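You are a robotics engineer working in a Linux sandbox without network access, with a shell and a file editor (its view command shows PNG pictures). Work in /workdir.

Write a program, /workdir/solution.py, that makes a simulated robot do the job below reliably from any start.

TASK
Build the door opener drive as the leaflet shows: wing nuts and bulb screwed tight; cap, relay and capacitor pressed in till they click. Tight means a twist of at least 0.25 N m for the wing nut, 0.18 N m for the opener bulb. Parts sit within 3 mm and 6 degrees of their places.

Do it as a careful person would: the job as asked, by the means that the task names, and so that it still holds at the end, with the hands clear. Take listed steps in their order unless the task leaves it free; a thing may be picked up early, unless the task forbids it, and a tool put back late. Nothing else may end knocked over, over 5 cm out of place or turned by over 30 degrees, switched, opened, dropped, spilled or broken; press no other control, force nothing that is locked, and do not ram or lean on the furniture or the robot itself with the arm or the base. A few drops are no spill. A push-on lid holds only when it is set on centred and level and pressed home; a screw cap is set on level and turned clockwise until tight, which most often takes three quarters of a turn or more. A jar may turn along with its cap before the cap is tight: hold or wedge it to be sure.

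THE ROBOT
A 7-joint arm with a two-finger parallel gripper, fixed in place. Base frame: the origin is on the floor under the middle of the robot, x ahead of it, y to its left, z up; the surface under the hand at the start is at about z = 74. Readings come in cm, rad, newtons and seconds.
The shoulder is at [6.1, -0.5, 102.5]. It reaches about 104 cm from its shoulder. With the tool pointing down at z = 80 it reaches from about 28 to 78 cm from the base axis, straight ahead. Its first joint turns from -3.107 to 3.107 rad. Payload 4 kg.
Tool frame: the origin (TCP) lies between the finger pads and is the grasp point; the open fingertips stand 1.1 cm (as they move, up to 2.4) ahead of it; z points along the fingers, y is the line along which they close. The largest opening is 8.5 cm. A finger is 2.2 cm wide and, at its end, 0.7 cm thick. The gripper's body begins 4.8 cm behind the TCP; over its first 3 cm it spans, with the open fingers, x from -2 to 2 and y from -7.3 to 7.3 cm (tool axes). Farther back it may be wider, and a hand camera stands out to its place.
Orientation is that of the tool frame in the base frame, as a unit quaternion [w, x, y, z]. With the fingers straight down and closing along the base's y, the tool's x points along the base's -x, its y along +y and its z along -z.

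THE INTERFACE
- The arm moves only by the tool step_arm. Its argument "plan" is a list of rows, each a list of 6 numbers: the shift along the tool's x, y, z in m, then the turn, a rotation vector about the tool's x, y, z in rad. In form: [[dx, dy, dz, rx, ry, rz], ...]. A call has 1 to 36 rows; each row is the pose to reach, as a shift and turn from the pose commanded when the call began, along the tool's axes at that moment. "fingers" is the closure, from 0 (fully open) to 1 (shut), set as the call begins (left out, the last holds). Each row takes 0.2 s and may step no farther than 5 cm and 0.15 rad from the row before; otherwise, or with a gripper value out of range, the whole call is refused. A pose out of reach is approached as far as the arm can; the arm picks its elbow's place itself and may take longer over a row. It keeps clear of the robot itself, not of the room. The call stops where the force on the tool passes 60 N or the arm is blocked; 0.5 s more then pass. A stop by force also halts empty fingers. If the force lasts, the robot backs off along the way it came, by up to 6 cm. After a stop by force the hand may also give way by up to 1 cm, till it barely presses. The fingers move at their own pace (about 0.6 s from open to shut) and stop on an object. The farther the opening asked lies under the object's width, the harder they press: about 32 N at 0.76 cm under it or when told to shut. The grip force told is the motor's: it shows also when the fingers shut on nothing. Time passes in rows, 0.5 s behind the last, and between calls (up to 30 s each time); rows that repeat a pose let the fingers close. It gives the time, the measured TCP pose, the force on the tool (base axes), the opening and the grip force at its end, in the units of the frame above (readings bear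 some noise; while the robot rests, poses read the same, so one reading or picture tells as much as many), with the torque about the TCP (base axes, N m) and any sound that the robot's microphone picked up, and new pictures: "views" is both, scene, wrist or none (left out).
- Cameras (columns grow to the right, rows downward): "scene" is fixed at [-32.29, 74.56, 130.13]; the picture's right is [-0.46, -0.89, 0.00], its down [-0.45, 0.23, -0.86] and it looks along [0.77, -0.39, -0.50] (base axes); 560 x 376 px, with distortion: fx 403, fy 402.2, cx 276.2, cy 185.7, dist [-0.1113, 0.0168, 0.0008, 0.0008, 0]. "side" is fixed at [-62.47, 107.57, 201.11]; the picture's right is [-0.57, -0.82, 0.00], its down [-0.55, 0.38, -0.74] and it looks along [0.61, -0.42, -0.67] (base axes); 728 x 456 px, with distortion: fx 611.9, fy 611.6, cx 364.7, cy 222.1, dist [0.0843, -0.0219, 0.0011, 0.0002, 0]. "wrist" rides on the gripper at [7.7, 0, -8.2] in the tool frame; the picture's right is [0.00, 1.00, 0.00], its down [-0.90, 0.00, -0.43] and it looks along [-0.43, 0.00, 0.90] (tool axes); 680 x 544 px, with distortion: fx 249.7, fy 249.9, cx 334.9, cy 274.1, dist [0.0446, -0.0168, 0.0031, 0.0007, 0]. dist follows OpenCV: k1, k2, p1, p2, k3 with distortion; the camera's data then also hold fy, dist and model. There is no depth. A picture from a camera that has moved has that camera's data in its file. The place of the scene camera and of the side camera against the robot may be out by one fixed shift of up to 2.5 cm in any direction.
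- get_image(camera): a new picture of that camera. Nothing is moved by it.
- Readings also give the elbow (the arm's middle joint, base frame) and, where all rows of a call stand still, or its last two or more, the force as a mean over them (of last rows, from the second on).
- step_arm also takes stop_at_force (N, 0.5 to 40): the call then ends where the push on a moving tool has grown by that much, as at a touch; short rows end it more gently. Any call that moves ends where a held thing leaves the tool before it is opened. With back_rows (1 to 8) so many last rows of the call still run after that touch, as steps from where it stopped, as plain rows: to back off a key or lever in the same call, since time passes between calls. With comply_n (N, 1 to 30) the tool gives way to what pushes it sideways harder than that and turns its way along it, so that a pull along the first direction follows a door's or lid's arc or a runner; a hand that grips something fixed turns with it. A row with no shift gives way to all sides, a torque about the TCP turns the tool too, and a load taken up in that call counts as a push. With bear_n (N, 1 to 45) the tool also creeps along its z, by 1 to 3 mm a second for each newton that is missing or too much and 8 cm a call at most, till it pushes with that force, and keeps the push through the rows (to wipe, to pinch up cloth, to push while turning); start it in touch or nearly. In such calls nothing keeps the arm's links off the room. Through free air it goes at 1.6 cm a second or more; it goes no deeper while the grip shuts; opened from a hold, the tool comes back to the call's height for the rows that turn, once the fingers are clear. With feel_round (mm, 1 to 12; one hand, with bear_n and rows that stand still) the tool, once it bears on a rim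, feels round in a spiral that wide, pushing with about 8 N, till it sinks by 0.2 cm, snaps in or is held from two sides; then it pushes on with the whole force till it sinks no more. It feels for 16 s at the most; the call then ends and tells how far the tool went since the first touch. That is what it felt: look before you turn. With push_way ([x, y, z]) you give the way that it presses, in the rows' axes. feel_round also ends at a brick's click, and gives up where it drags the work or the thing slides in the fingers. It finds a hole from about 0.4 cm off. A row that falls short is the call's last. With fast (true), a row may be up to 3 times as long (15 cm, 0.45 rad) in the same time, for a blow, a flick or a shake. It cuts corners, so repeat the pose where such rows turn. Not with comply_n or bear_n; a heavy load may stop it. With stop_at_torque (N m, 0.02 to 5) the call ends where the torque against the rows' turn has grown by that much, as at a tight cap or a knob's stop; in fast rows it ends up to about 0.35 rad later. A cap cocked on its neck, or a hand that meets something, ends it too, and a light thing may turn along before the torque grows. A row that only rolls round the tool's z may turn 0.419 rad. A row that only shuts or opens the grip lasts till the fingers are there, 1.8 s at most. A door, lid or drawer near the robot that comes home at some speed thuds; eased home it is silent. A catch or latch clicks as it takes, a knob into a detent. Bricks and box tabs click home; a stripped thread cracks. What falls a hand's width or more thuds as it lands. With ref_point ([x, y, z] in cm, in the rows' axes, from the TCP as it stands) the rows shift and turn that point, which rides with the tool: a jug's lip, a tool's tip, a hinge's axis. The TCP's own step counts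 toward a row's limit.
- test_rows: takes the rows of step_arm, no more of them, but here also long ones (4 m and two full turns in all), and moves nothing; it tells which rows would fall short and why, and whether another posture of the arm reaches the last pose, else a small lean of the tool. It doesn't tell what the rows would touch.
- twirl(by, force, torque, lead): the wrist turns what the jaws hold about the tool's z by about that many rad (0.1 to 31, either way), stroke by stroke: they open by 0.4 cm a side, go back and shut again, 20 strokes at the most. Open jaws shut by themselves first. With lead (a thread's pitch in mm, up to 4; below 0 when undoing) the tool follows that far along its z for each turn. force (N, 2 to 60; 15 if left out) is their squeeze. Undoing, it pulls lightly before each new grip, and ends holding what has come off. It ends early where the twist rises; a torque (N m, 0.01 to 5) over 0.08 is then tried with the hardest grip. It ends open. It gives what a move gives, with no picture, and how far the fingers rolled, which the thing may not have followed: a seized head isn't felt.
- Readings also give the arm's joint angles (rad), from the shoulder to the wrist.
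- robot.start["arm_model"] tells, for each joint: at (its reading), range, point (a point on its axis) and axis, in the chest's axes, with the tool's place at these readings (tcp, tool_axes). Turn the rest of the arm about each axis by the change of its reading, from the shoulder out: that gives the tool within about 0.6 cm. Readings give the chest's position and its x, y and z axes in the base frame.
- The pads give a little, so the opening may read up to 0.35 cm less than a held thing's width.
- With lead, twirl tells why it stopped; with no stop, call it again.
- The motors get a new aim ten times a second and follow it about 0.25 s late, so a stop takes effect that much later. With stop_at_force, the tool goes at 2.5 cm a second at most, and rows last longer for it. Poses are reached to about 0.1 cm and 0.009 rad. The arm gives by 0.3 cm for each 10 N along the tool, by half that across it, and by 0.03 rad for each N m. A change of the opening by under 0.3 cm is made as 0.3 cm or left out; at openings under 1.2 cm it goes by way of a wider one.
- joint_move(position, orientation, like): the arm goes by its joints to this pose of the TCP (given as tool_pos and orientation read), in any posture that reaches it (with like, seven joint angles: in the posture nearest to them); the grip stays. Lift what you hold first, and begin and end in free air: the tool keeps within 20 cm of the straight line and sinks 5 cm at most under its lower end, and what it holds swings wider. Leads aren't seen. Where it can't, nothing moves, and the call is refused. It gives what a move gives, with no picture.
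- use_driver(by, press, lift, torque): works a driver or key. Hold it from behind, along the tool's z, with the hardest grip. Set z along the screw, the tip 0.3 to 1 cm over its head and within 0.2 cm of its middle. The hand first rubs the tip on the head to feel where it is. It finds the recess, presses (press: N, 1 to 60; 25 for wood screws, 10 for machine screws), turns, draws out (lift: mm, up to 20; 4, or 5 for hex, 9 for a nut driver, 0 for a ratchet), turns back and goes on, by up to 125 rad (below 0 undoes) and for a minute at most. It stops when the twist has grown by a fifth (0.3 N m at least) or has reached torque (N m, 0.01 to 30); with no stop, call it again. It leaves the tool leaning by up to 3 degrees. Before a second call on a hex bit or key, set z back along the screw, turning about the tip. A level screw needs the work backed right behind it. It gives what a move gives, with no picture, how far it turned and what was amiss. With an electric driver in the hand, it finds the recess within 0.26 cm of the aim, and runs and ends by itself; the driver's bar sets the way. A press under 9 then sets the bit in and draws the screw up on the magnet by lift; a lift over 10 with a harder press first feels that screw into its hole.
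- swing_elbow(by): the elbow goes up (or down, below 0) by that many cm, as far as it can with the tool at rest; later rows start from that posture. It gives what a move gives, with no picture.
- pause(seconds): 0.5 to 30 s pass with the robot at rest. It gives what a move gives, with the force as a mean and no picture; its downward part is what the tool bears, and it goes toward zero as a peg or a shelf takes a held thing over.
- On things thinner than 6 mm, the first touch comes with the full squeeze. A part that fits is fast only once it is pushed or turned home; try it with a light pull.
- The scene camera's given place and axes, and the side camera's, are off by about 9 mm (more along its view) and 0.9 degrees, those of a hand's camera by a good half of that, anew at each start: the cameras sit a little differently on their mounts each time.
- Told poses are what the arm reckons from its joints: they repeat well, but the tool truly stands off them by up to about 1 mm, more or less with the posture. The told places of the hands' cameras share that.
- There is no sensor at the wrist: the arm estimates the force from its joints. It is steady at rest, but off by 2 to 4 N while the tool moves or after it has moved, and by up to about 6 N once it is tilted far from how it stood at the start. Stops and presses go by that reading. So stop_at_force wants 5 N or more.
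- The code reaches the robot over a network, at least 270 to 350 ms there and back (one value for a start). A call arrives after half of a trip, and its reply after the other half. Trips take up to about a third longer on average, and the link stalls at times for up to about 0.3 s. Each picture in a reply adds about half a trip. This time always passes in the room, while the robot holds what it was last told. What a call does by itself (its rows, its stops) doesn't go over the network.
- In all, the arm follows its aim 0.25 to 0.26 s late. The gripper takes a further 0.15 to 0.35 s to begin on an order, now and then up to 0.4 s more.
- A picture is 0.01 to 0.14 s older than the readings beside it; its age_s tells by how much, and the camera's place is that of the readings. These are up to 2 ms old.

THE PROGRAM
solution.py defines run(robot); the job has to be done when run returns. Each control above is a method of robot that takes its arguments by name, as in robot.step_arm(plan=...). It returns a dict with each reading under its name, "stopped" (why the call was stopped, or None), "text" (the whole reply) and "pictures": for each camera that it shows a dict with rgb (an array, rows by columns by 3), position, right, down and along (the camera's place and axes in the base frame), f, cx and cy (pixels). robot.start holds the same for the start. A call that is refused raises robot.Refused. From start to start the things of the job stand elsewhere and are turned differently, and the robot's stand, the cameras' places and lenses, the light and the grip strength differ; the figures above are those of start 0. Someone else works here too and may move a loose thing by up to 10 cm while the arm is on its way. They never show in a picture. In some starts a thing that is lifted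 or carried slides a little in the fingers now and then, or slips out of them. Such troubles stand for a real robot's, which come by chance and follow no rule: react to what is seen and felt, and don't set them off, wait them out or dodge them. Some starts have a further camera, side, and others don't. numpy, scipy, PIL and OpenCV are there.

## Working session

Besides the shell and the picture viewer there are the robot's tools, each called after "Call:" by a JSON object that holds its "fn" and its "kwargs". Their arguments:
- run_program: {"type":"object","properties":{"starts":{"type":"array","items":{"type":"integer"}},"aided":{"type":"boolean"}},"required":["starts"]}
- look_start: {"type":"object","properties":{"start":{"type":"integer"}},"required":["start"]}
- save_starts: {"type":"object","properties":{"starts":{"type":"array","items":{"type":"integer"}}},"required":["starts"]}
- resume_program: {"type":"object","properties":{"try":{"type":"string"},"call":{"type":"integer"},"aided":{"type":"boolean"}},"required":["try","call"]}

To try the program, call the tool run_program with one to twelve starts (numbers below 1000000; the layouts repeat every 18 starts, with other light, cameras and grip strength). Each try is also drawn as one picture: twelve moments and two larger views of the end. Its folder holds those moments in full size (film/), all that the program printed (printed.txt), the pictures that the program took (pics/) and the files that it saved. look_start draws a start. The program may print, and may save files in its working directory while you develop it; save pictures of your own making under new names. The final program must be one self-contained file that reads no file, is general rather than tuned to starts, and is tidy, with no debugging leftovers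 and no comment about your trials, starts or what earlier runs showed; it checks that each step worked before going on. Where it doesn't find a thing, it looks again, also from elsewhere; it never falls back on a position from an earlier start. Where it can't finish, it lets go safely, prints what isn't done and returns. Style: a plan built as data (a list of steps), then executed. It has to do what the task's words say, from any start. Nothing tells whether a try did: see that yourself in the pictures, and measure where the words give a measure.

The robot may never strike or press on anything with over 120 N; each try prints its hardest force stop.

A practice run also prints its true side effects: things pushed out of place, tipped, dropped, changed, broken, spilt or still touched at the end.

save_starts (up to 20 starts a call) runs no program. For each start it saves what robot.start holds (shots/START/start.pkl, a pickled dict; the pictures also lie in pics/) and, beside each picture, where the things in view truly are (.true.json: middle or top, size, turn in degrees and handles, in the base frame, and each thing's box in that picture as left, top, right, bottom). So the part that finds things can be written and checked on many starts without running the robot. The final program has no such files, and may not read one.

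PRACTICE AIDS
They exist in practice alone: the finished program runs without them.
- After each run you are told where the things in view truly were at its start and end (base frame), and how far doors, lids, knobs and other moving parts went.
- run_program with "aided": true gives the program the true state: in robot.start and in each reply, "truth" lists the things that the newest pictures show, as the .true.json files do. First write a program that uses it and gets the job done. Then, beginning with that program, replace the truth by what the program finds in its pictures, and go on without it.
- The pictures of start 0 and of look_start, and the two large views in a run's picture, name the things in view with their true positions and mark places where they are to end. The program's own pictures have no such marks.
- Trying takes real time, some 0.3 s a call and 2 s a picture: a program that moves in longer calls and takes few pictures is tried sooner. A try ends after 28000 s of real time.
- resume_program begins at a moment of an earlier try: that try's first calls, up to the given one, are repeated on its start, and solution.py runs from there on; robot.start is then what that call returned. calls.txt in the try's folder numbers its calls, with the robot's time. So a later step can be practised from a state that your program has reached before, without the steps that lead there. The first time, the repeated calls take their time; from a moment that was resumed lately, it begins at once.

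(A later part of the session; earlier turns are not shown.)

View /workdir/pics/a.png

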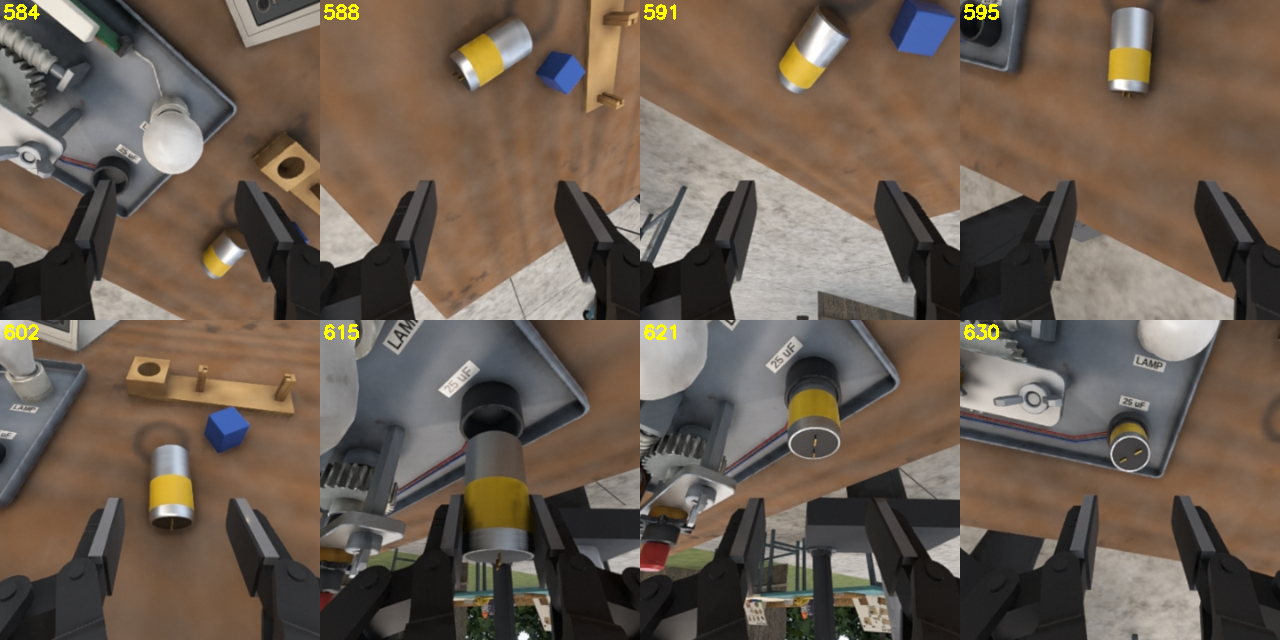

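```bash
cd /workdir && cp dev/final_051.py /tmp/final_051.py && md5sum dev/final_051.py && cat solution.py && ls runs | tail -30 && cat runs/055_start86/printed.txt | tail -40 && sed -n '555,600p' runs/055_start86/calls.txt
```

```text
5e94c3146073366878d4d3a898a23f28  dev/final_051.py
def run(robot):
    print(robot.start["text"][:1200])
048_start30
048_start4
049_start60
049_start61
049_start62
049_start63
050_start61
050_start62
050_start63
051_start70
051_start71
051_start72
051_start73
052_start74
052_start75
052_start76
052_start77
053_start78
053_start79
053_start80
053_start81
054_start82
054_start83
054_start84
054_start85
055_start86
055_start87
055_start88
055_start89
056_start86
lower bearing: done
shaft: done
gear: done
spacer: done
bridge: done
left wing nut: done
right wing nut: done
upper bearing: done
sprocket: done
cap: done
board: done
bulb: done
capacitor: the capacitor has not clicked
capacitor: the capacitor has not clicked
capacitor: the capacitor has not clicked
capacitor: the capacitor has not clicked
capacitor: the capacitor has not clicked
capacitor: the capacitor has not clicked
capacitor: the capacitor has not clicked
capacitor: the capacitor has not clicked
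capacitor: the capacitor has not clicked
Stopped, since the capacitor has failed 9 times. Not done: capacitor, relay.
555 1442.5 s joint_move
556 1445.5 s joint_move
557 1448.5 s joint_move
558 1449.9 s step_arm
559 1450.9 s step_arm
560 1452.6 s step_arm
561 1456.5 s step_arm
562 1458.0 s step_arm
563 1459.4 s step_arm
564 1461.4 s step_arm
565 1462.4 s step_arm
566 1464.4 s step_arm
567 1468.1 s joint_move
568 1469.0 s step_arm
569 1470.5 s step_arm
570 1474.0 s step_arm
571 1476.0 s step_arm
572 1477.3 s step_arm
573 1478.3 s step_arm
574 1480.0 s step_arm
575 1481.0 s step_arm
576 1482.6 s step_arm
577 1483.6 s step_arm
578 1485.0 s step_arm
579 1488.6 s step_arm
580 1490.6 s step_arm
581 1492.0 s step_arm
582 1493.0 s step_arm
583 1494.6 s step_arm
584 1495.6 s step_arm
585 1497.6 s step_arm
586 1498.6 s step_arm
587 1500.0 s step_arm
588 1503.6 s step_arm
589 1505.6 s step_arm
590 1507.2 s step_arm
591 1508.2 s step_arm
592 1509.9 s step_arm
593 1510.9 s step_arm
594 1512.7 s step_arm
595 1513.7 s step_arm
596 1515.1 s step_arm
597 1518.9 s step_arm
598 1520.9 s step_arm
599 1522.5 s step_arm
600 1523.5 s step_arm
```

```bash
cd /workdir && cat src/f_arm.py src/l_builder.py
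```

```text
# ------------------------------------------------------------------------------------------ moving

class Arm:
    """Sends moves and keeps the latest reading. Moves are reckoned from the measured pose."""

    def __init__(self, robot):
        self.robot = robot
        self.clicked = False  # whether a click has been heard since this was last reset
        self.read(robot.start)

    def read(self, reading):
        w, x, y, z = reading["orientation"]
        self.reading = reading
        self.tool = pose(reading["tool_pos"], Rotation.from_quat([x, y, z, w]).as_rotvec())
        self.joints = np.array(reading["joint angles"])
        self.opening = min(reading["width"], FULL_OPENING)
        self.stopped = reading.get("stopped")
        self.clicked |= bool(re.search(r"heard:.*(snap|click)", reading.get("text", "")))
        if "left the tool" in (self.stopped or ""):
            raise Setback("the part has slipped out of the fingers")

    def rows(self, poses, **options):
        """Follows the poses; returns True if a stop ended the move."""
        for done in range(0, len(poses), 36):
            start = poses[done - 1] if done else self.tool
            steps = [inv(start) @ place for place in poses[done:done + 36]]
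            plan = [[*map(float, step[:3, 3] / 100), *map(float, turn_of(step))] for step in steps]
            try:
                self.read(self.robot.step_arm(plan=plan, **options))
            except self.robot.Refused as refusal:
                raise Setback(f"a move was refused: {refusal}") from refusal
            if self.stopped:
                return True
        return False

    def line(self, goal, step=3.0, turn=0.1, **options):
        """Goes straight to a pose, in rows of at most the given length and turn."""
        change = inv(self.tool) @ goal
        offset, spin = change[:3, 3], turn_of(change)
        count = int(max(norm(offset) / step, norm(spin) / turn)) + 1
        return self.rows([self.tool @ pose(offset * k / count, spin * k / count)
                          for k in range(1, count + 1)], **options)

    def jaws(self, opening):
        self.rows([self.tool], fingers=float(np.clip(1 - opening / FULL_OPENING, 0, 1)))

    def roll(self, angle, advance=0.0, **options):
        """Turns about the tool's z, clockwise as the hand sees it, while advancing along it."""
        count = int(abs(angle) / 0.3) + 1
        return self.rows([self.tool @ pose(advance * k / count * UP, angle * k / count * UP)
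                          for k in range(1, count + 1)], **options)

    def swing(self, joints, splits=4):
        """Goes along the straight line in joint space, in shorter hops where that bends much or is refused."""
        halfway = (self.joints + joints) / 2
        start, middle, goal = tool_poses([self.joints, halfway, joints])
        bend = (middle - (start + goal) / 2)[:3, 3]
        x, y, z, w = Rotation.from_matrix(goal[:3, :3]).as_quat().tolist()
        if not splits or (norm(bend) < 12 and bend[2] > -4):
            with suppress(self.robot.Refused):
                self.read(self.robot.joint_move(position=goal[:3, 3].tolist(), orientation=[w, x, y, z],
                                                like=joints.tolist()))
                if self.stopped:
                    raise Setback(f"the arm was stopped on its way: {self.stopped}")
                return
        if splits:
            self.swing(halfway, splits - 1)
            self.swing(joints, splits - 1)
        elif distance(start, goal) > 12 or norm(turn_of(inv(start) @ goal)) > 0.8 or self.line(goal):
            raise Setback("the arm cannot get there")


# ---------------------------------------------------------------------------------------- building

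TOUCH = 8  # N; a rise in force that tells of contact
SNAG = 12  # N; a rise in force that tells that a part does not come out of the chassis
TIGHT_TWIST = 0.62  # N m; well over what is asked, since the joints' friction is felt too
PRYING_TWIST = 0.3  # enough where the part is seen to pry the shut jaws apart, which takes more than that
ATTEMPTS = 9
TROUBLES = (Setback, ValueError, LookupError, cv2.error)  # the others come from fits that have too little to go on


class Builder:
    """Carries out the steps of the plan."""

    def __init__(self, robot):
        self.arm = Arm(robot)
        self.bench = Bench(self.arm)
        self.grip = None  # by which the load is held
        self.last_seen = None  # where the part in work was last known to be
        self.shunned = []  # grasps that have failed in this step
        self.jams = 0  # how often the part in work has got stuck; every other time it is taken anew
        self.turns = 0.0  # that the part in work has been screwed in by

    # Getting a part into the fingers.

    def seat(self, step, obstacles):
        return Site(step.kind, self.bench.seat(step), obstacles,
                    step.lean + 40 * obstacles.leeway, step.entry - step.set_down + 2.5, step.screwed)

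    def plan(self, part, step, fussy, near=None):
        """The next carry for a part. Margins are cut where there is no other way."""
        bench = self.bench
        for leeway in (0.0, 0.15):
            source = Site(part.kind, part.place, bench.obstacles(part, leeway), near=near, shunned=self.shunned)
            seat = self.seat(step, bench.obstacles(part, leeway if fussy else 0.15))
            carry = plan_transfer(part, source, seat, bench.table, fussy) or rough_transfer(part, Site(
                part.kind, part.place, bench.obstacles(leeway=leeway), near=near, shunned=self.shunned, spins=1))
            if carry:
                return carry
        self.draw_out(part)
        raise Setback(f"there was no way to grasp the {part.kind} where it lay")

    def draw_out(self, part):
        """Drags a part that cannot be grasped into the open, if there is a way; it has to be found anew."""
        arm, bench = self.arm, self.bench
        stance, way = drag_for(part, bench.obstacles(part, 0.1)) or (None, None)
        note("drag", part, stance and stance.tool, way)
        if stance:
            arm.jaws(0)
            bench.travel(stance.tool @ shift(z=-HOVER), stance.joints)
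            if (arm.line(shift(z=0.3) @ stance.tool, 0.5, stop_at_force=TOUCH)
                    or arm.line(shift(z=-1.2) @ stance.tool, 0.2, stop_at_force=TOUCH)):
                arm.line(shift(*way) @ arm.tool, 0.3, bear_n=10, comply_n=20, push_way=(-arm.tool[2, :3]).tolist())
            arm.line(shift(z=max(stance.tool[2, 3] - arm.tool[2, 3], 0.4)) @ arm.tool, 0.5)
            arm.line(arm.tool @ shift(z=-HOVER), 1.2)
        bench.loose.remove(part)
        bench.doubt(part)

    def close_on(self, stance, grip):
        """Goes to a thing from the waiting pose and grips it."""
        arm = self.arm
        arm.line(stance.tool, 0.5, stop_at_force=TOUCH + 2)
        if distance(arm.tool, stance.tool) > 0.35:
            raise Setback("the fingers met something on their way")
        arm.jaws(0)
        note("width", arm.opening, grip.width, distance(arm.tool, stance.tool))
        if not grip.width - grip.play < arm.opening < grip.width + 0.35:
            raise Setback(f"the fingers closed to {arm.opening:.2f} cm instead of {grip.width:.2f} cm")
        self.grip = grip

    def hover(self, stance):
        self.arm.jaws(stance.opening)
        self.shunned.append(stance.tool)
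        self.bench.travel(hover_over(stance.tool), stance.joints)
        self.shunned.pop()

    def take(self, part, step, fussy):
        """Picks a part up; returns the carry that the grasp was chosen for."""
        arm, bench = self.arm, self.bench
        self.last_seen = part.middle
        if tilt_of(part.place) > 0.7 and not part.inspected:
            part = bench.inspect(part)
        carry = self.plan(part, step, fussy)
        for _ in range(3):
            self.hover(carry.pick)
            part = bench.sight(part, bench.look())
            carry = self.plan(part, step, fussy, arm.joints)
            if abs(carry.pick.joints - arm.joints).max() < 0.7 and distance(hover_over(carry.pick.tool), arm.tool) < 3:
                break
        note("carry", carry)
        self.hover(carry.pick)
        bench.loose.remove(part)
        try:
            self.close_on(carry.pick, carry.grip)
        except Setback:
            self.shunned.append(carry.pick.tool)
            bench.doubt(part)
            raise
        bench.load = Thing(part.kind, inv(arm.tool) @ carry.pick.place)
        self.lift(part, carry.pick)
        self.check_hold()
        return carry

    def lift(self, part, stance):
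        """Lifts the part that has been gripped; out of the chassis, by the freest way and feeling for snags."""
        arm, bench = self.arm, self.bench
        if bench.ground_under(part.middle)[2] > TABLE_HEIGHT:
            caught = arm.line(way_up(bench.obstacles(), arm.tool, arm.opening, bench.load), 1.2, stop_at_force=SNAG)
        else:
            caught = arm.line(within_reach(shift(z=6) @ arm.tool, 72), 1.2)
        if caught:
            self.shunned.append(stance.tool)
            if distance(arm.tool, stance.tool) > 1:
                arm.line(stance.tool, 0.5, stop_at_force=TOUCH)
                bench.loose.append(part)
            self.let_go(stance.opening, hover_over(arm.tool))
            raise Setback(f"the {part.kind} is caught on something")

    def check_hold(self):
        if self.arm.opening < max(self.grip.width - self.grip.play - 0.25, SHUT):
            raise Setback(f"the {self.bench.load.kind} has slipped out of the fingers")

    def let_go(self, opening, way_out):
        """Opens the fingers and draws the hand away; returns the thing as it was left."""
        thing, self.bench.load = self.bench.held()[0], None
        self.last_seen = thing.middle
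        self.arm.jaws(opening)
        self.arm.line(way_out, 1.2)
        return thing

    def put_down(self, stance):
        """Sets the load down on the table; returns it."""
        self.bench.travel(within_reach(shift(z=4) @ stance.tool, 72), stance.joints)
        self.check_hold()
        self.arm.line(stance.tool, 0.25, stop_at_force=TOUCH)
        thing = self.let_go(stance.opening, hover_over(self.arm.tool))
        self.bench.loose.append(settled(Thing(thing.kind, stance.place)))
        return self.bench.loose[-1]

    def set_aside(self):
        """Puts the load down wherever there is room for it."""
        bench, obstacles = self.bench, self.bench.obstacles()
        thing = bench.held()[0]
        places = list(itertools.chain(*resting_places(thing, bench.table, obstacles)))
        spots = free_spots(bench.table, obstacles, thing.shape.radius + 2, thing.middle)
        as_held = [thing.turned(yaw).carried(shift(*spot - (*thing.middle[:2], thing.bottom))).place
                   for spot in spots for yaw in circle(8)]
        for (fall, lean), place in [*itertools.product(((LET_FALL, 50), (0.6, 62), (1.5, 75)), places),
                                    *itertools.product([(0.6, 75)], as_held)]:
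            stance = Site(thing.kind, shift(z=fall) @ place, obstacles, lean).stance(self.grip, inv(bench.load.place))
            if stance:
                return self.put_down(stance)
        raise Setback(f"there is no place to put the {bench.load.kind} down")

    def account_for(self, step):
        """Looks for a part of the step's kind if one has been lost; a second one will do while it cannot be found."""
        bench = self.bench
        if bench.lacks(step):
            with suppress(*[Setback] if bench.spare(step) else []):
                bench.find_again(step, self.last_seen)

    def fetch(self, step):
        """Gets the step's part into the fingers the way that it is fitted, if need be by way of the table."""
        bench = self.bench
        part = min(bench.spare(step), key=lambda thing: (not thing.inspected, norm(thing.middle - SHOULDER)))
        for carries in range(5):
            carry = self.take(part, step, fussy=not carries)
            if carry.to_seat:
                return
            part = bench.inspect(self.put_down(carry.put) if carry.put else self.set_aside())
        raise Setback(f"the {step.kind} cannot be brought into the right grasp")

    # Setting it in.

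    def aim(self, step):
        """Brings the load over its seat and measures both; returns the hand's stance at the seat."""
        bench = self.bench
        for _ in range(3):
            stances = (self.seat(step, bench.obstacles(leeway=leeway)).stance(self.grip, inv(bench.load.place))
                       for leeway in (0.05, 0.25, 0.5))
            stance = next(filter(None, stances), None)
            if not stance:
                self.set_aside()
                raise Setback(f"the {step.kind} cannot be set in as it was held")
            above = shift(z=step.entry - step.set_down + 1.8) @ stance.tool
            bench.travel(above, stance.joints)
            self.check_hold()
            view = bench.look()
            if not bench.sight_load(view):
                self.set_aside()
                raise Setback(f"the {step.kind} is not where it should be in the fingers")
            bench.sight_chassis(view)
            place = spun_like(bench.seat(step), stance.place, step.folds)
            stance = replace(stance, place=place, tool=place @ inv(bench.load.place))
            if norm((stance.tool - above)[:2, 3]) < 0.5 and norm(turn_of(inv(above) @ stance.tool)) < 0.3:
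                return stance
        raise Setback(f"the {step.kind} keeps shifting in the fingers")

    def lower(self, tool, height, force=TOUCH):
        """Goes down under a pose till it meets something or is just past a height; returns how far short it is."""
        self.arm.line(shift(z=height - 0.3 - tool[2, 3]) @ tool, 0.2, stop_at_force=force)
        note("lowered", self.arm.tool[2, 3] - height, self.arm.stopped, self.arm.reading["contact_force"], self.arm.clicked)
        return self.arm.tool[2, 3] - height

    def set_in(self, step):
        """Lowers the load into its seat, feeling for the way if it gets stuck; returns the opening to let go with."""
        arm = self.arm
        stance = self.aim(step)
        depth, height = step.entry - step.set_down, stance.tool[2, 3]
        above = shift(z=depth + 0.6) @ stance.tool
        arm.line(above, 0.7)
        arm.clicked, self.turns = False, 0.0
        short = self.lower(above, height)
        for twist in (0, 0.2, -0.2, 0.45) if step.kind in KEYED else (0, 0):
            if short > STUCK and twist:
                axis = stance.place @ about_z(twist) @ inv(stance.place)
                anew = shift(z=short - depth) @ axis @ above
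                arm.line(anew, 0.4)
                short = self.lower(anew, height)
            if short > STUCK:
                arm.rows([arm.tool] * 4, bear_n=10, feel_round=4, push_way=(-arm.tool[2, :3]).tolist())
                note("felt", arm.tool[2, 3] - height, (arm.tool - above)[:2, 3], arm.stopped)
                if norm((arm.tool - above)[:2, 3]) > 0.8:
                    break
                short = self.lower(arm.tool, height)
        if short > STUCK:
            arm.line(shift(z=above[2, 3] + 1.2 - arm.tool[2, 3]) @ arm.tool, 0.7)
            self.jams += 1
            if self.jams % 2 == 0:
                self.bench.inspect(self.set_aside())
            raise Setback(f"the {step.kind} does not go into its seat")
        return stance.opening

    def leave(self, step, opening):
        """Lets go of a part in its seat, rises, and checks it by sight."""
        part = self.let_go(opening, shift(z=HOVER) @ self.arm.tool)
        height = max(step.set_down - self.turns * step.fastening.pitch, step.home) if step.screwed else step.home
        self.bench.record(step, part, height)

    # Fastening it.

    def stand_over(self, step, grip, grasp):
        """Brings the upright hand over a part in its seat; returns the stance at it."""
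        bench = self.bench
        place = bench.chassis.place @ bench.fitted[step].place
        site = Site(step.kind, place, bench.obstacles(step, 0.1), 3, HOVER, grip.sides == 24, self.arm.joints)
        stance = site.stance(grip, grasp)
        if not stance:
            raise Setback(f"there is no room for the hand at the {step.name}")
        self.arm.jaws(stance.opening if grip.width else 0)
        bench.travel(shift(z=4) @ stance.tool, stance.joints)
        return stance

    def press(self, step):
        """Pushes a part in with the shut fingertips till it clicks."""
        top = SHAPES[step.kind].box[0, 1, 2]
        stance = self.stand_over(step, Grip(0, top, 0), shift(z=top + fingertip(0)) @ about_y(pi))
        self.arm.line(shift(z=1.5) @ stance.tool, 1)
        self.lower(stance.tool, stance.tool[2, 3] - 1.0, 32)
        self.arm.line(shift(z=HOVER) @ stance.tool, 1.2)
        self.arm.jaws(4)
        self.bench.sight_fitted(step)
        if not self.arm.clicked:
            if step.kind in LIKE_ENDED:
                self.bench.take_as_upside_down(step)
            raise Setback(f"the {step.name} has not clicked")

    def regrip(self, step):
        """Grips a part in its seat from straight above."""
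        grip = KINDS[step.kind].grips[0]
        stance = self.stand_over(step, grip, shift(z=grip.height - grip.depth + fingertip(grip.width)) @ about_y(pi))
        try:
            self.close_on(stance, grip)
        except Setback:
            self.bench.unfit(step)
            raise
        self.bench.load = Thing(step.kind, inv(self.arm.tool) @ stance.place)

    def twist(self):
        """The torque that the hand feels against turning clockwise."""
        return self.arm.reading["torque"][2]

    def screw(self, step):
        """Turns the part in the fingers clockwise, half a turn at a time, till it is tight."""
        arm, thread, idle, most = self.arm, step.fastening, [], self.turns + step.fastening.most_turns
        while self.turns < most:
            if arm.joints[6] < -1.5:
                arm.jaws(thread.opening)
                arm.roll(-pi)
                arm.jaws(0)
                self.check_hold()
            angle, width = min(pi, arm.joints[6] + 2.85), arm.opening
            idle.append(self.twist())
            stopped = arm.roll(angle, thread.pitch * angle / 2 / pi, stop_at_torque=0.45)
            self.turns += angle / 2 / pi
            note("stroke", angle, idle[-1], self.twist(), arm.stopped, arm.opening, arm.reading["contact_force"], arm.tool[2, 3], self.turns)
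            for _ in range(16 * bool(stopped)):
                arm.roll(0.03)
                note("snug", self.twist() - np.median(idle), arm.opening)
                twist, pried = self.twist() - np.median(idle), arm.opening - width > 0.12
                if twist > (PRYING_TWIST if pried else TIGHT_TWIST):
                    if self.turns < thread.least_turns:
                        raise Setback(f"the {step.name} jams before it is home")
                    return
        raise Setback(f"the {step.name} does not get tight")

    def fit(self, step):
        """Takes the step's part from where it is now to where it is to end up."""
        arm, bench = self.arm, self.bench
        if step not in bench.fitted and not bench.load:
            self.account_for(step)
        if step not in bench.fitted:
            if not bench.load:
                self.fetch(step)
            opening = self.set_in(step)
            if isinstance(step.fastening, Press) and not arm.clicked:
                self.lower(arm.tool, arm.tool[2, 3] - 0.8, step.fastening.held)
            if not step.screwed or tilt_of(arm.tool) < pi - 0.1:
                self.leave(step, opening)
        if step.screwed:
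            if not bench.load:
                self.regrip(step)
            try:
                self.screw(step)
            finally:
                self.leave(step, step.fastening.opening)
        elif step.fastening and not arm.clicked:
            self.press(step)

    def recover(self):
        """Frees the hand after a setback; a part that is still in the fingers stays there."""
        arm, bench = self.arm, self.bench
        if bench.load:
            self.last_seen = bench.held()[0].middle
            with suppress(Setback):
                arm.jaws(0)
                return self.check_hold()
        bench.load = None
        arm.jaws(max(arm.opening + 1.2, 3))
        if bench.obstacles().slack(arm.tool, arm.opening) < 2:
            arm.line(hover_over(arm.tool), 1.2)
        above = within_reach(shift(z=max(TABLE_HEIGHT + 14 - arm.tool[2, 3], 0)) @ arm.tool, 72)
        if bench.obstacles().clear(between(arm.tool, above, 6), arm.opening):
            arm.line(above, 1.2)

    def insist(self, name, action):
        """Calls an action with the number of the attempt till it works out, recovering after each setback."""
        for attempt in range(ATTEMPTS):
            try:
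                return action(attempt)
            except TROUBLES as trouble:
                print(f"{name}: {trouble}")
                note("setback", attempt, *[] if isinstance(trouble, Setback) else ["BUG", traceback.format_exc()[-140:]])
                with suppress(*TROUBLES):
                    self.recover()
        raise Setback(f"the {name} has failed {ATTEMPTS} times")

    def survey(self):
        self.insist("survey", lambda attempt: self.bench.survey(higher=1.5 * (attempt % 3)))

    def carry_out(self, step):
        self.shunned, self.last_seen = [], self.bench.seat(step)[:3, 3]
        self.arm.clicked, self.jams, self.turns = False, 0, 0.0
        # An uncoloured part that falls in among the fitted ones shows only against a recent baseline.
        if KINDS[step.kind].material in TONES and not self.bench.lacks(step):
            self.insist("look at the chassis", lambda _: self.bench.memorise())
        self.insist(step.name, lambda _: self.fit(step))

    def withdraw(self):
        """Puts down what the hand may still hold, and takes the hand up clear of everything."""
        arm = self.arm
        with suppress(*TROUBLES):
            if self.bench.load:
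                self.set_aside()
        with suppress(Setback):
            if self.bench.load:
                arm.line(shift(z=TABLE_HEIGHT - arm.tool[2, 3]) @ arm.tool, 0.4, stop_at_force=TOUCH)
                self.let_go(arm.opening + 1.2, hover_over(arm.tool))
            arm.line(within_reach(shift(z=max(TABLE_HEIGHT + 28 - arm.tool[2, 3], 0)) @ arm.tool), 2)


def run(robot):
    builder, steps_left = Builder(robot), list(PLAN)
    try:
        builder.survey()
        while steps_left:
            note("step", steps_left[0].name)
            builder.carry_out(steps_left[0])
            print(f"{steps_left.pop(0).name}: done")
    except Setback as setback:
        print(f"Stopped, since {setback}. Not done: {', '.join(step.name for step in steps_left)}.")
    builder.withdraw()
```

```bash
cd /workdir && cat src/k_plan.py && cat dev/live.py && cat runs/056_start86/printed.txt && ls runs/055_start86 runs/055_start86/pics | head -30
```

```text
# ----------------------------------------------------------------------------------------- the plan

@dataclass(frozen=True)
class Press:
    """The part is pushed in till it clicks."""
    held: float  # the push, in N, while it is still in the fingers


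@dataclass(frozen=True)
class Screw:
    """The part is turned clockwise till it is tight."""
    pitch: float
    opening: float  # of the jaws while they go back for the next stroke
    least_turns: float  # if it is tight sooner, it has jammed
    most_turns: float


@dataclass(frozen=True)
class Step:
    """A part and its place in the chassis's frame. Heights are those of the part's lower end."""
    name: str
    kind: str
    spot: tuple
    entry: float  # where it first meets what takes it
    set_down: float  # where the hand has to bring it
    home: float  # where it ends up
    lean: float = 16  # how far, in degrees, the hand may lean as it sets the part in
    fastening: Press | Screw | None = None

    @property
    def screwed(self):
        return isinstance(self.fastening, Screw)

    @property
    def folds(self):
        """In how many ways of facing the part goes in; 0 for any."""
        return 0 if self.screwed else KINDS[self.kind].folds


NUT_THREAD, BULB_THREAD = Screw(0.125, 4.8, 2, 7.5), Screw(0.36, 6.2, 1.5, 6)

PLAN = [
    Step("lower bearing", "bearing", BOSS, 1.95, 0.75, 0.75),
    Step("shaft", "shaft", BOSS, 2.8, 0.4, 0.4, 80),
    Step("gear", "gear", BOSS, 12.3, 3.7, 2.85),
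    Step("spacer", "spacer", BOSS, 12.3, 6.05, 6.05),
    Step("bridge", "bridge", BOSS, 12.3, 7.8, 7.8, 40),
    Step("left wing nut", "nut", STUDS[0], 9.3, 9.05, 8.55, 0, NUT_THREAD),
    Step("right wing nut", "nut", STUDS[1], 9.3, 9.05, 8.55, 0, NUT_THREAD),
    Step("upper bearing", "bearing", BOSS, 12.3, 7.33, 7.33),
    Step("sprocket", "sprocket", BOSS, 12.3, 9.45, 9.45),
    Step("cap", "cap", BOSS, 12.3, 11.2, 11.2, 8, Press(18)),
    Step("board", "board", GUIDES, 4.1, 0.42, 0.42),
    Step("bulb", "bulb", LAMP_SOCKET, 3.3, 2.3, 1.2, 46, BULB_THREAD),
    Step("capacitor", "capacitor", CAPACITOR_CLIP, 2.4, 0.5, 0.4, 46, Press(8)),
    Step("relay", "relay", RELAY_SOCKET, 1.6, 1.0, 1.0, 8, Press(22)),
]
import glob,os,pickle,time,sys,traceback
for f in sorted(glob.glob('/workdir/src/*.py')): exec(compile(open(f).read(),f,'exec'))
np.set_printoptions(precision=2,suppress=True,linewidth=200)
KIND={'flanged bearing':'bearing','drive shaft':'shaft','nylon gear':'gear','shaft spacer':'spacer','bearing bridge':'bridge','chain sprocket':'sprocket','control board':'board','wing nut':'nut','shaft cap':'cap','motor capacitor':'capacitor','motor relay':'relay','opener bulb':'bulb'}
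LOG=open('log.txt','w'); TRACE=open('trace.txt','w',1); EVENTS=[]; STATE={}
def packed(r):
    return dict(r,pictures={k:dict(p,rgb=cv2.imencode('.jpg',p['rgb'],[1,97,cv2.IMWRITE_JPEG_SAMPLING_FACTOR,cv2.IMWRITE_JPEG_SAMPLING_FACTOR_444])[1].tobytes()) for k,p in r.get('pictures',{}).items()})
class Rec:
    def __init__(s,robot): s.r=robot; s.start=robot.start; s.Refused=robot.Refused; s.log=[packed(robot.start)]; s.n=0; s.last=robot.start
    def __getattr__(s,name):
        f=getattr(s.r,name)
        def call(**kw):
            try: out=f(**kw)
            except s.Refused as e:
                note('REFUSED',name,str(e)[:160]); raise
            s.n+=1; s.last=out
            TRACE.write(f"{s.n} {name} {len(kw.get('plan',[]))} { {k:np.round(v,2).tolist() for k,v in kw.items() if k not in('plan','like','orientation','views')} } {np.round(100*np.array(kw['plan'][-1]),1).tolist() if 'plan' in kw else ''} -> {out['tool_pos']} F{out['contact_force']} w{out['width']} q{np.round(out['joint angles'],2).tolist()} {(out.get('stopped') or '')[:110]}\n")
            for l in out['text'].split('\n'):
                if l.startswith('heard'): note('  >>',l)
            if out.get('stopped') and 'as was asked' not in out['stopped'] and 'amount asked' not in out['stopped']: note('  >>',out['stopped'][:150])
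            if out.get('pictures'): s.log.append(packed(out))
            return out
        return call
def fmt(x):
    if isinstance(x,(float,np.floating)): return f'{x:.2f}'
    if isinstance(x,Thing):
        t=f'<{x.middle} tilt{np.degrees(tilt_of(x.place)):.1f} yaw{np.degrees(yaw_of(x.place)):.0f}'
        c=[k for k in REC.log[-1].get('truth',[]) if KIND.get(k['name'],k['name'])==x.kind]
        if c:
            k=min(c,key=lambda k:norm(x.middle-k['centre'])); t+=f" err{x.middle-k['centre']} t{k['tilt']} y{k['yaw']}"
        return t+'>'
    if isinstance(x,View): return f'pic{len(REC.log)-1}'
    if isinstance(x,Step): return x.name
    if isinstance(x,Transfer):
        ln=lambda t:t and round(np.degrees(np.arccos(np.clip(-t.tool[2,2],-1,1))))
        return f'w{x.grip.width} {ln(x.pick)}>{ln(x.put)} c{x.cost:.1f} open{x.pick.opening:.1f}/{x.put.opening if x.put else 0:.1f} seat={x.to_seat}'
    if isinstance(x,np.ndarray) and x.shape==(4,4): return f'{x[:3,3]} {np.degrees(turn_of(x)).round(1)}'
    if isinstance(x,str): return x[:150] if not ('as was asked' in x or 'amount asked' in x) else 'STOP'
    if isinstance(x,list) and x and isinstance(x[0],(float,np.floating)): return str(np.array(x))
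    return str(x)
def note(*a):
    LOG.write(f'{REC.n:4d} {REC.last["clock"]:6.0f} '+' '.join(map(fmt,a))+'\n'); LOG.flush()
    b=STATE.get('b')
    if b and a[0] in('sight','inspect','load','fitted','step','setback','find','chassis'):
        B=b.bench; tup=lambda t:t and (t.kind,t.place)
        EVENTS.append(dict(tag=a[0],n=REC.n,pic=len(REC.log)-1,things=[tup(x) for x in a if isinstance(x,Thing)],text=' '.join(map(fmt,a)),
            mount=B.mount,table=tup(B.table),chassis=tup(B.chassis),loose=[tup(t) for t in B.loose],fitted={PLAN.index(k):tup(v) for k,v in B.fitted.items()},load=tup(B.load),grip=b.grip and b.grip.width))
_init=Builder.__init__
def init(s,robot): _init(s,robot); STATE['b']=s
Builder.__init__=init
_print=print
def print(*a): note('PRINT',*a); (_print(*a) if not str(a[0]).endswith(': done') else 0)
_run=run
def restore(b,path,n):
    e=[e for e in pickle.load(open(path+'/events.pkl','rb')) if e['n']<=n][-1]; B=b.bench; th=lambda t:t and Thing(*t)
    B.mount=e['mount']; B.table=th(e['table']); B.chassis=th(e['chassis']); B.loose=[th(t) for t in e['loose']]; B.fitted={PLAN[k]:th(v) for k,v in e['fitted'].items()}
    return len(e['fitted'])
def run(robot):
    global REC,PLAN
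    REC=Rec(robot); t0=time.time()
    try:
        if RESUME:
            def survey(s): pass
            b=Builder(REC) if robot.start.get('pictures',{}).get('wrist') else None
            if not b:
                REC.start=REC.step_arm(plan=[[0]*6],views='wrist'); b=Builder(REC)
            k=restore(b,*RESUME)
            for st in PLAN[k:STOP]: note('step',st.name); b.carry_out(st)
            b.withdraw()
        else:
            if not REC.start.get('pictures',{}).get('wrist'): REC.start=REC.step_arm(plan=[[0]*6],views='wrist')
            _run(REC)
    except Exception: note(traceback.format_exc()[-140:]); _print(traceback.format_exc()[-900:])
    finally:
        pickle.dump(REC.log,open('log.pkl','wb')); pickle.dump(EVENTS,open('events.pkl','wb'))
        _print('calls',REC.n,'pics',len(REC.log),'clock',REC.last['clock'],'real',round(time.time()-t0),'MB',__import__('resource').getrusage(0).ru_maxrss//1024)

def drop_test(robot):
    """dev only: drop parts on their way, then let the program recover and fit them"""
    b=Builder(robot); b.survey(); arm,B=b.arm,b.bench
    rng=np.random.default_rng(int(abs(B.chassis.place[0,3])*1000)+SEED); dropped=collections.Counter(); take=b.take; broken=False
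    def dropping(part,step,fussy):
        carry=take(part,step,fussy)
        if dropped[step]>=TIMES or step.kind not in DROP or step.name in globals().get('BUT',()) or not carry.to_seat: return carry
        dropped[step]+=1; mode=rng.choice(MODES)
        if mode=='hover':
            b.aim(step); off=rng.choice([0.2,0.6,1.2,2.0])
            for k in range(30):
                goal=shift(*(off*heading(rng.uniform(0,7))+UP*rng.uniform(0,1.5)))@arm.tool
                if B.obstacles().clear([goal],arm.opening+1.0,B.load,0): arm.line(goal); break
        else:
          for k in range(60):
            way=unit((B.seat(step)[:3,3]-arm.tool[:3,3])*(1,1,0))
            goal=shift(*(way*rng.uniform(0,8)+rng.normal(0,2,3)*(1,1,0)+UP*rng.uniform(-2,3)))@arm.tool@pose(turn=rng.normal(0,0.3,3)*(1,1,0))
            if norm(wrist_of(goal))<71 and moved(inv(B.table.place),goal[:3,3])[1]>10 and B.obstacles().clear(between(arm.tool,goal,6)[2:],arm.opening+1.5,B.load,0.3): arm.line(goal); break
          else: return carry
        note('DROP',str(mode),(inv(B.seat(step))@B.held()[0].place)[:3,3]); arm.jaws(arm.opening+1.0); arm.rows([arm.tool]*5); raise Setback('test drop')
    b.take=dropping
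    for step in PLAN:
        if PLAN.index(step)<10 and (broken or not any(s.kind in DROP for s in PLAN[PLAN.index(step):10])): continue
        if PLAN.index(step)>=10 and step.kind not in DROP: continue
        note('step',step.name)
        try: b.carry_out(step); note('RECOVERED',*[f"true{np.round(moved(inv(B.seat(step)),k['centre'])-SHAPES[step.kind].middle,1)}t{k['tilt']}" for k in REC.log[-1].get('truth',[]) if KIND.get(k['name'])==step.kind and norm((B.seat(step)[:3,3]-k['centre'])[:2])<3])
        except Setback as e:
            note('FAILED',step.kind,str(e)); broken=True; b.withdraw()
    b.withdraw()
import collections
if globals().get('DROP'):
    _run=drop_test; ATTEMPTS=TIMES+4
if globals().get('TEST'): exec(open('/workdir/dev/'+TEST).read())
clock: 1456.4
tool_pos: [53.07, 22.22, 80.19]
orientation: [-0.001, 0.967, 0.002, -0.255]
contact_force: [-0.7, 0.1, 2.7]
torque: [0.09, -0.2, -0.03]
width: 3.4
finger_force: 30.7
joint angles: [0.33, 1.122, -0.03, 0.901, -0.145, 1.609, -0.314]
elbow: [41.99, 11.69, 120.81]
joints allow a turn about the tool's z of: [3.142, -3.84]
chest position: [-0.0, 0.02, 102.46]
chest axes: [[1.0, 0.0, 0.0], [0.0, 1.0, 0.0], [0.0, 0.0, 1.0]]
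stopped in row 14: the force on the tool changed by as much as was asked; the commanded pose now lies on the row's line, as far along as the tool got
runs/055_start86:
calls.txt
film
film.png
pics
printed.txt
solution.py

runs/055_start86/pics:
000_scene.json
000_scene.png
000_side.json
000_side.png
000_wrist.json
000_wrist.png
004_wrist.json
004_wrist.png
008_wrist.json
008_wrist.png
012_wrist.json
012_wrist.png
015_wrist.json
015_wrist.png
018_wrist.json
018_wrist.png
022_wrist.json
022_wrist.png
026_wrist.json
026_wrist.png
028_wrist.json
```

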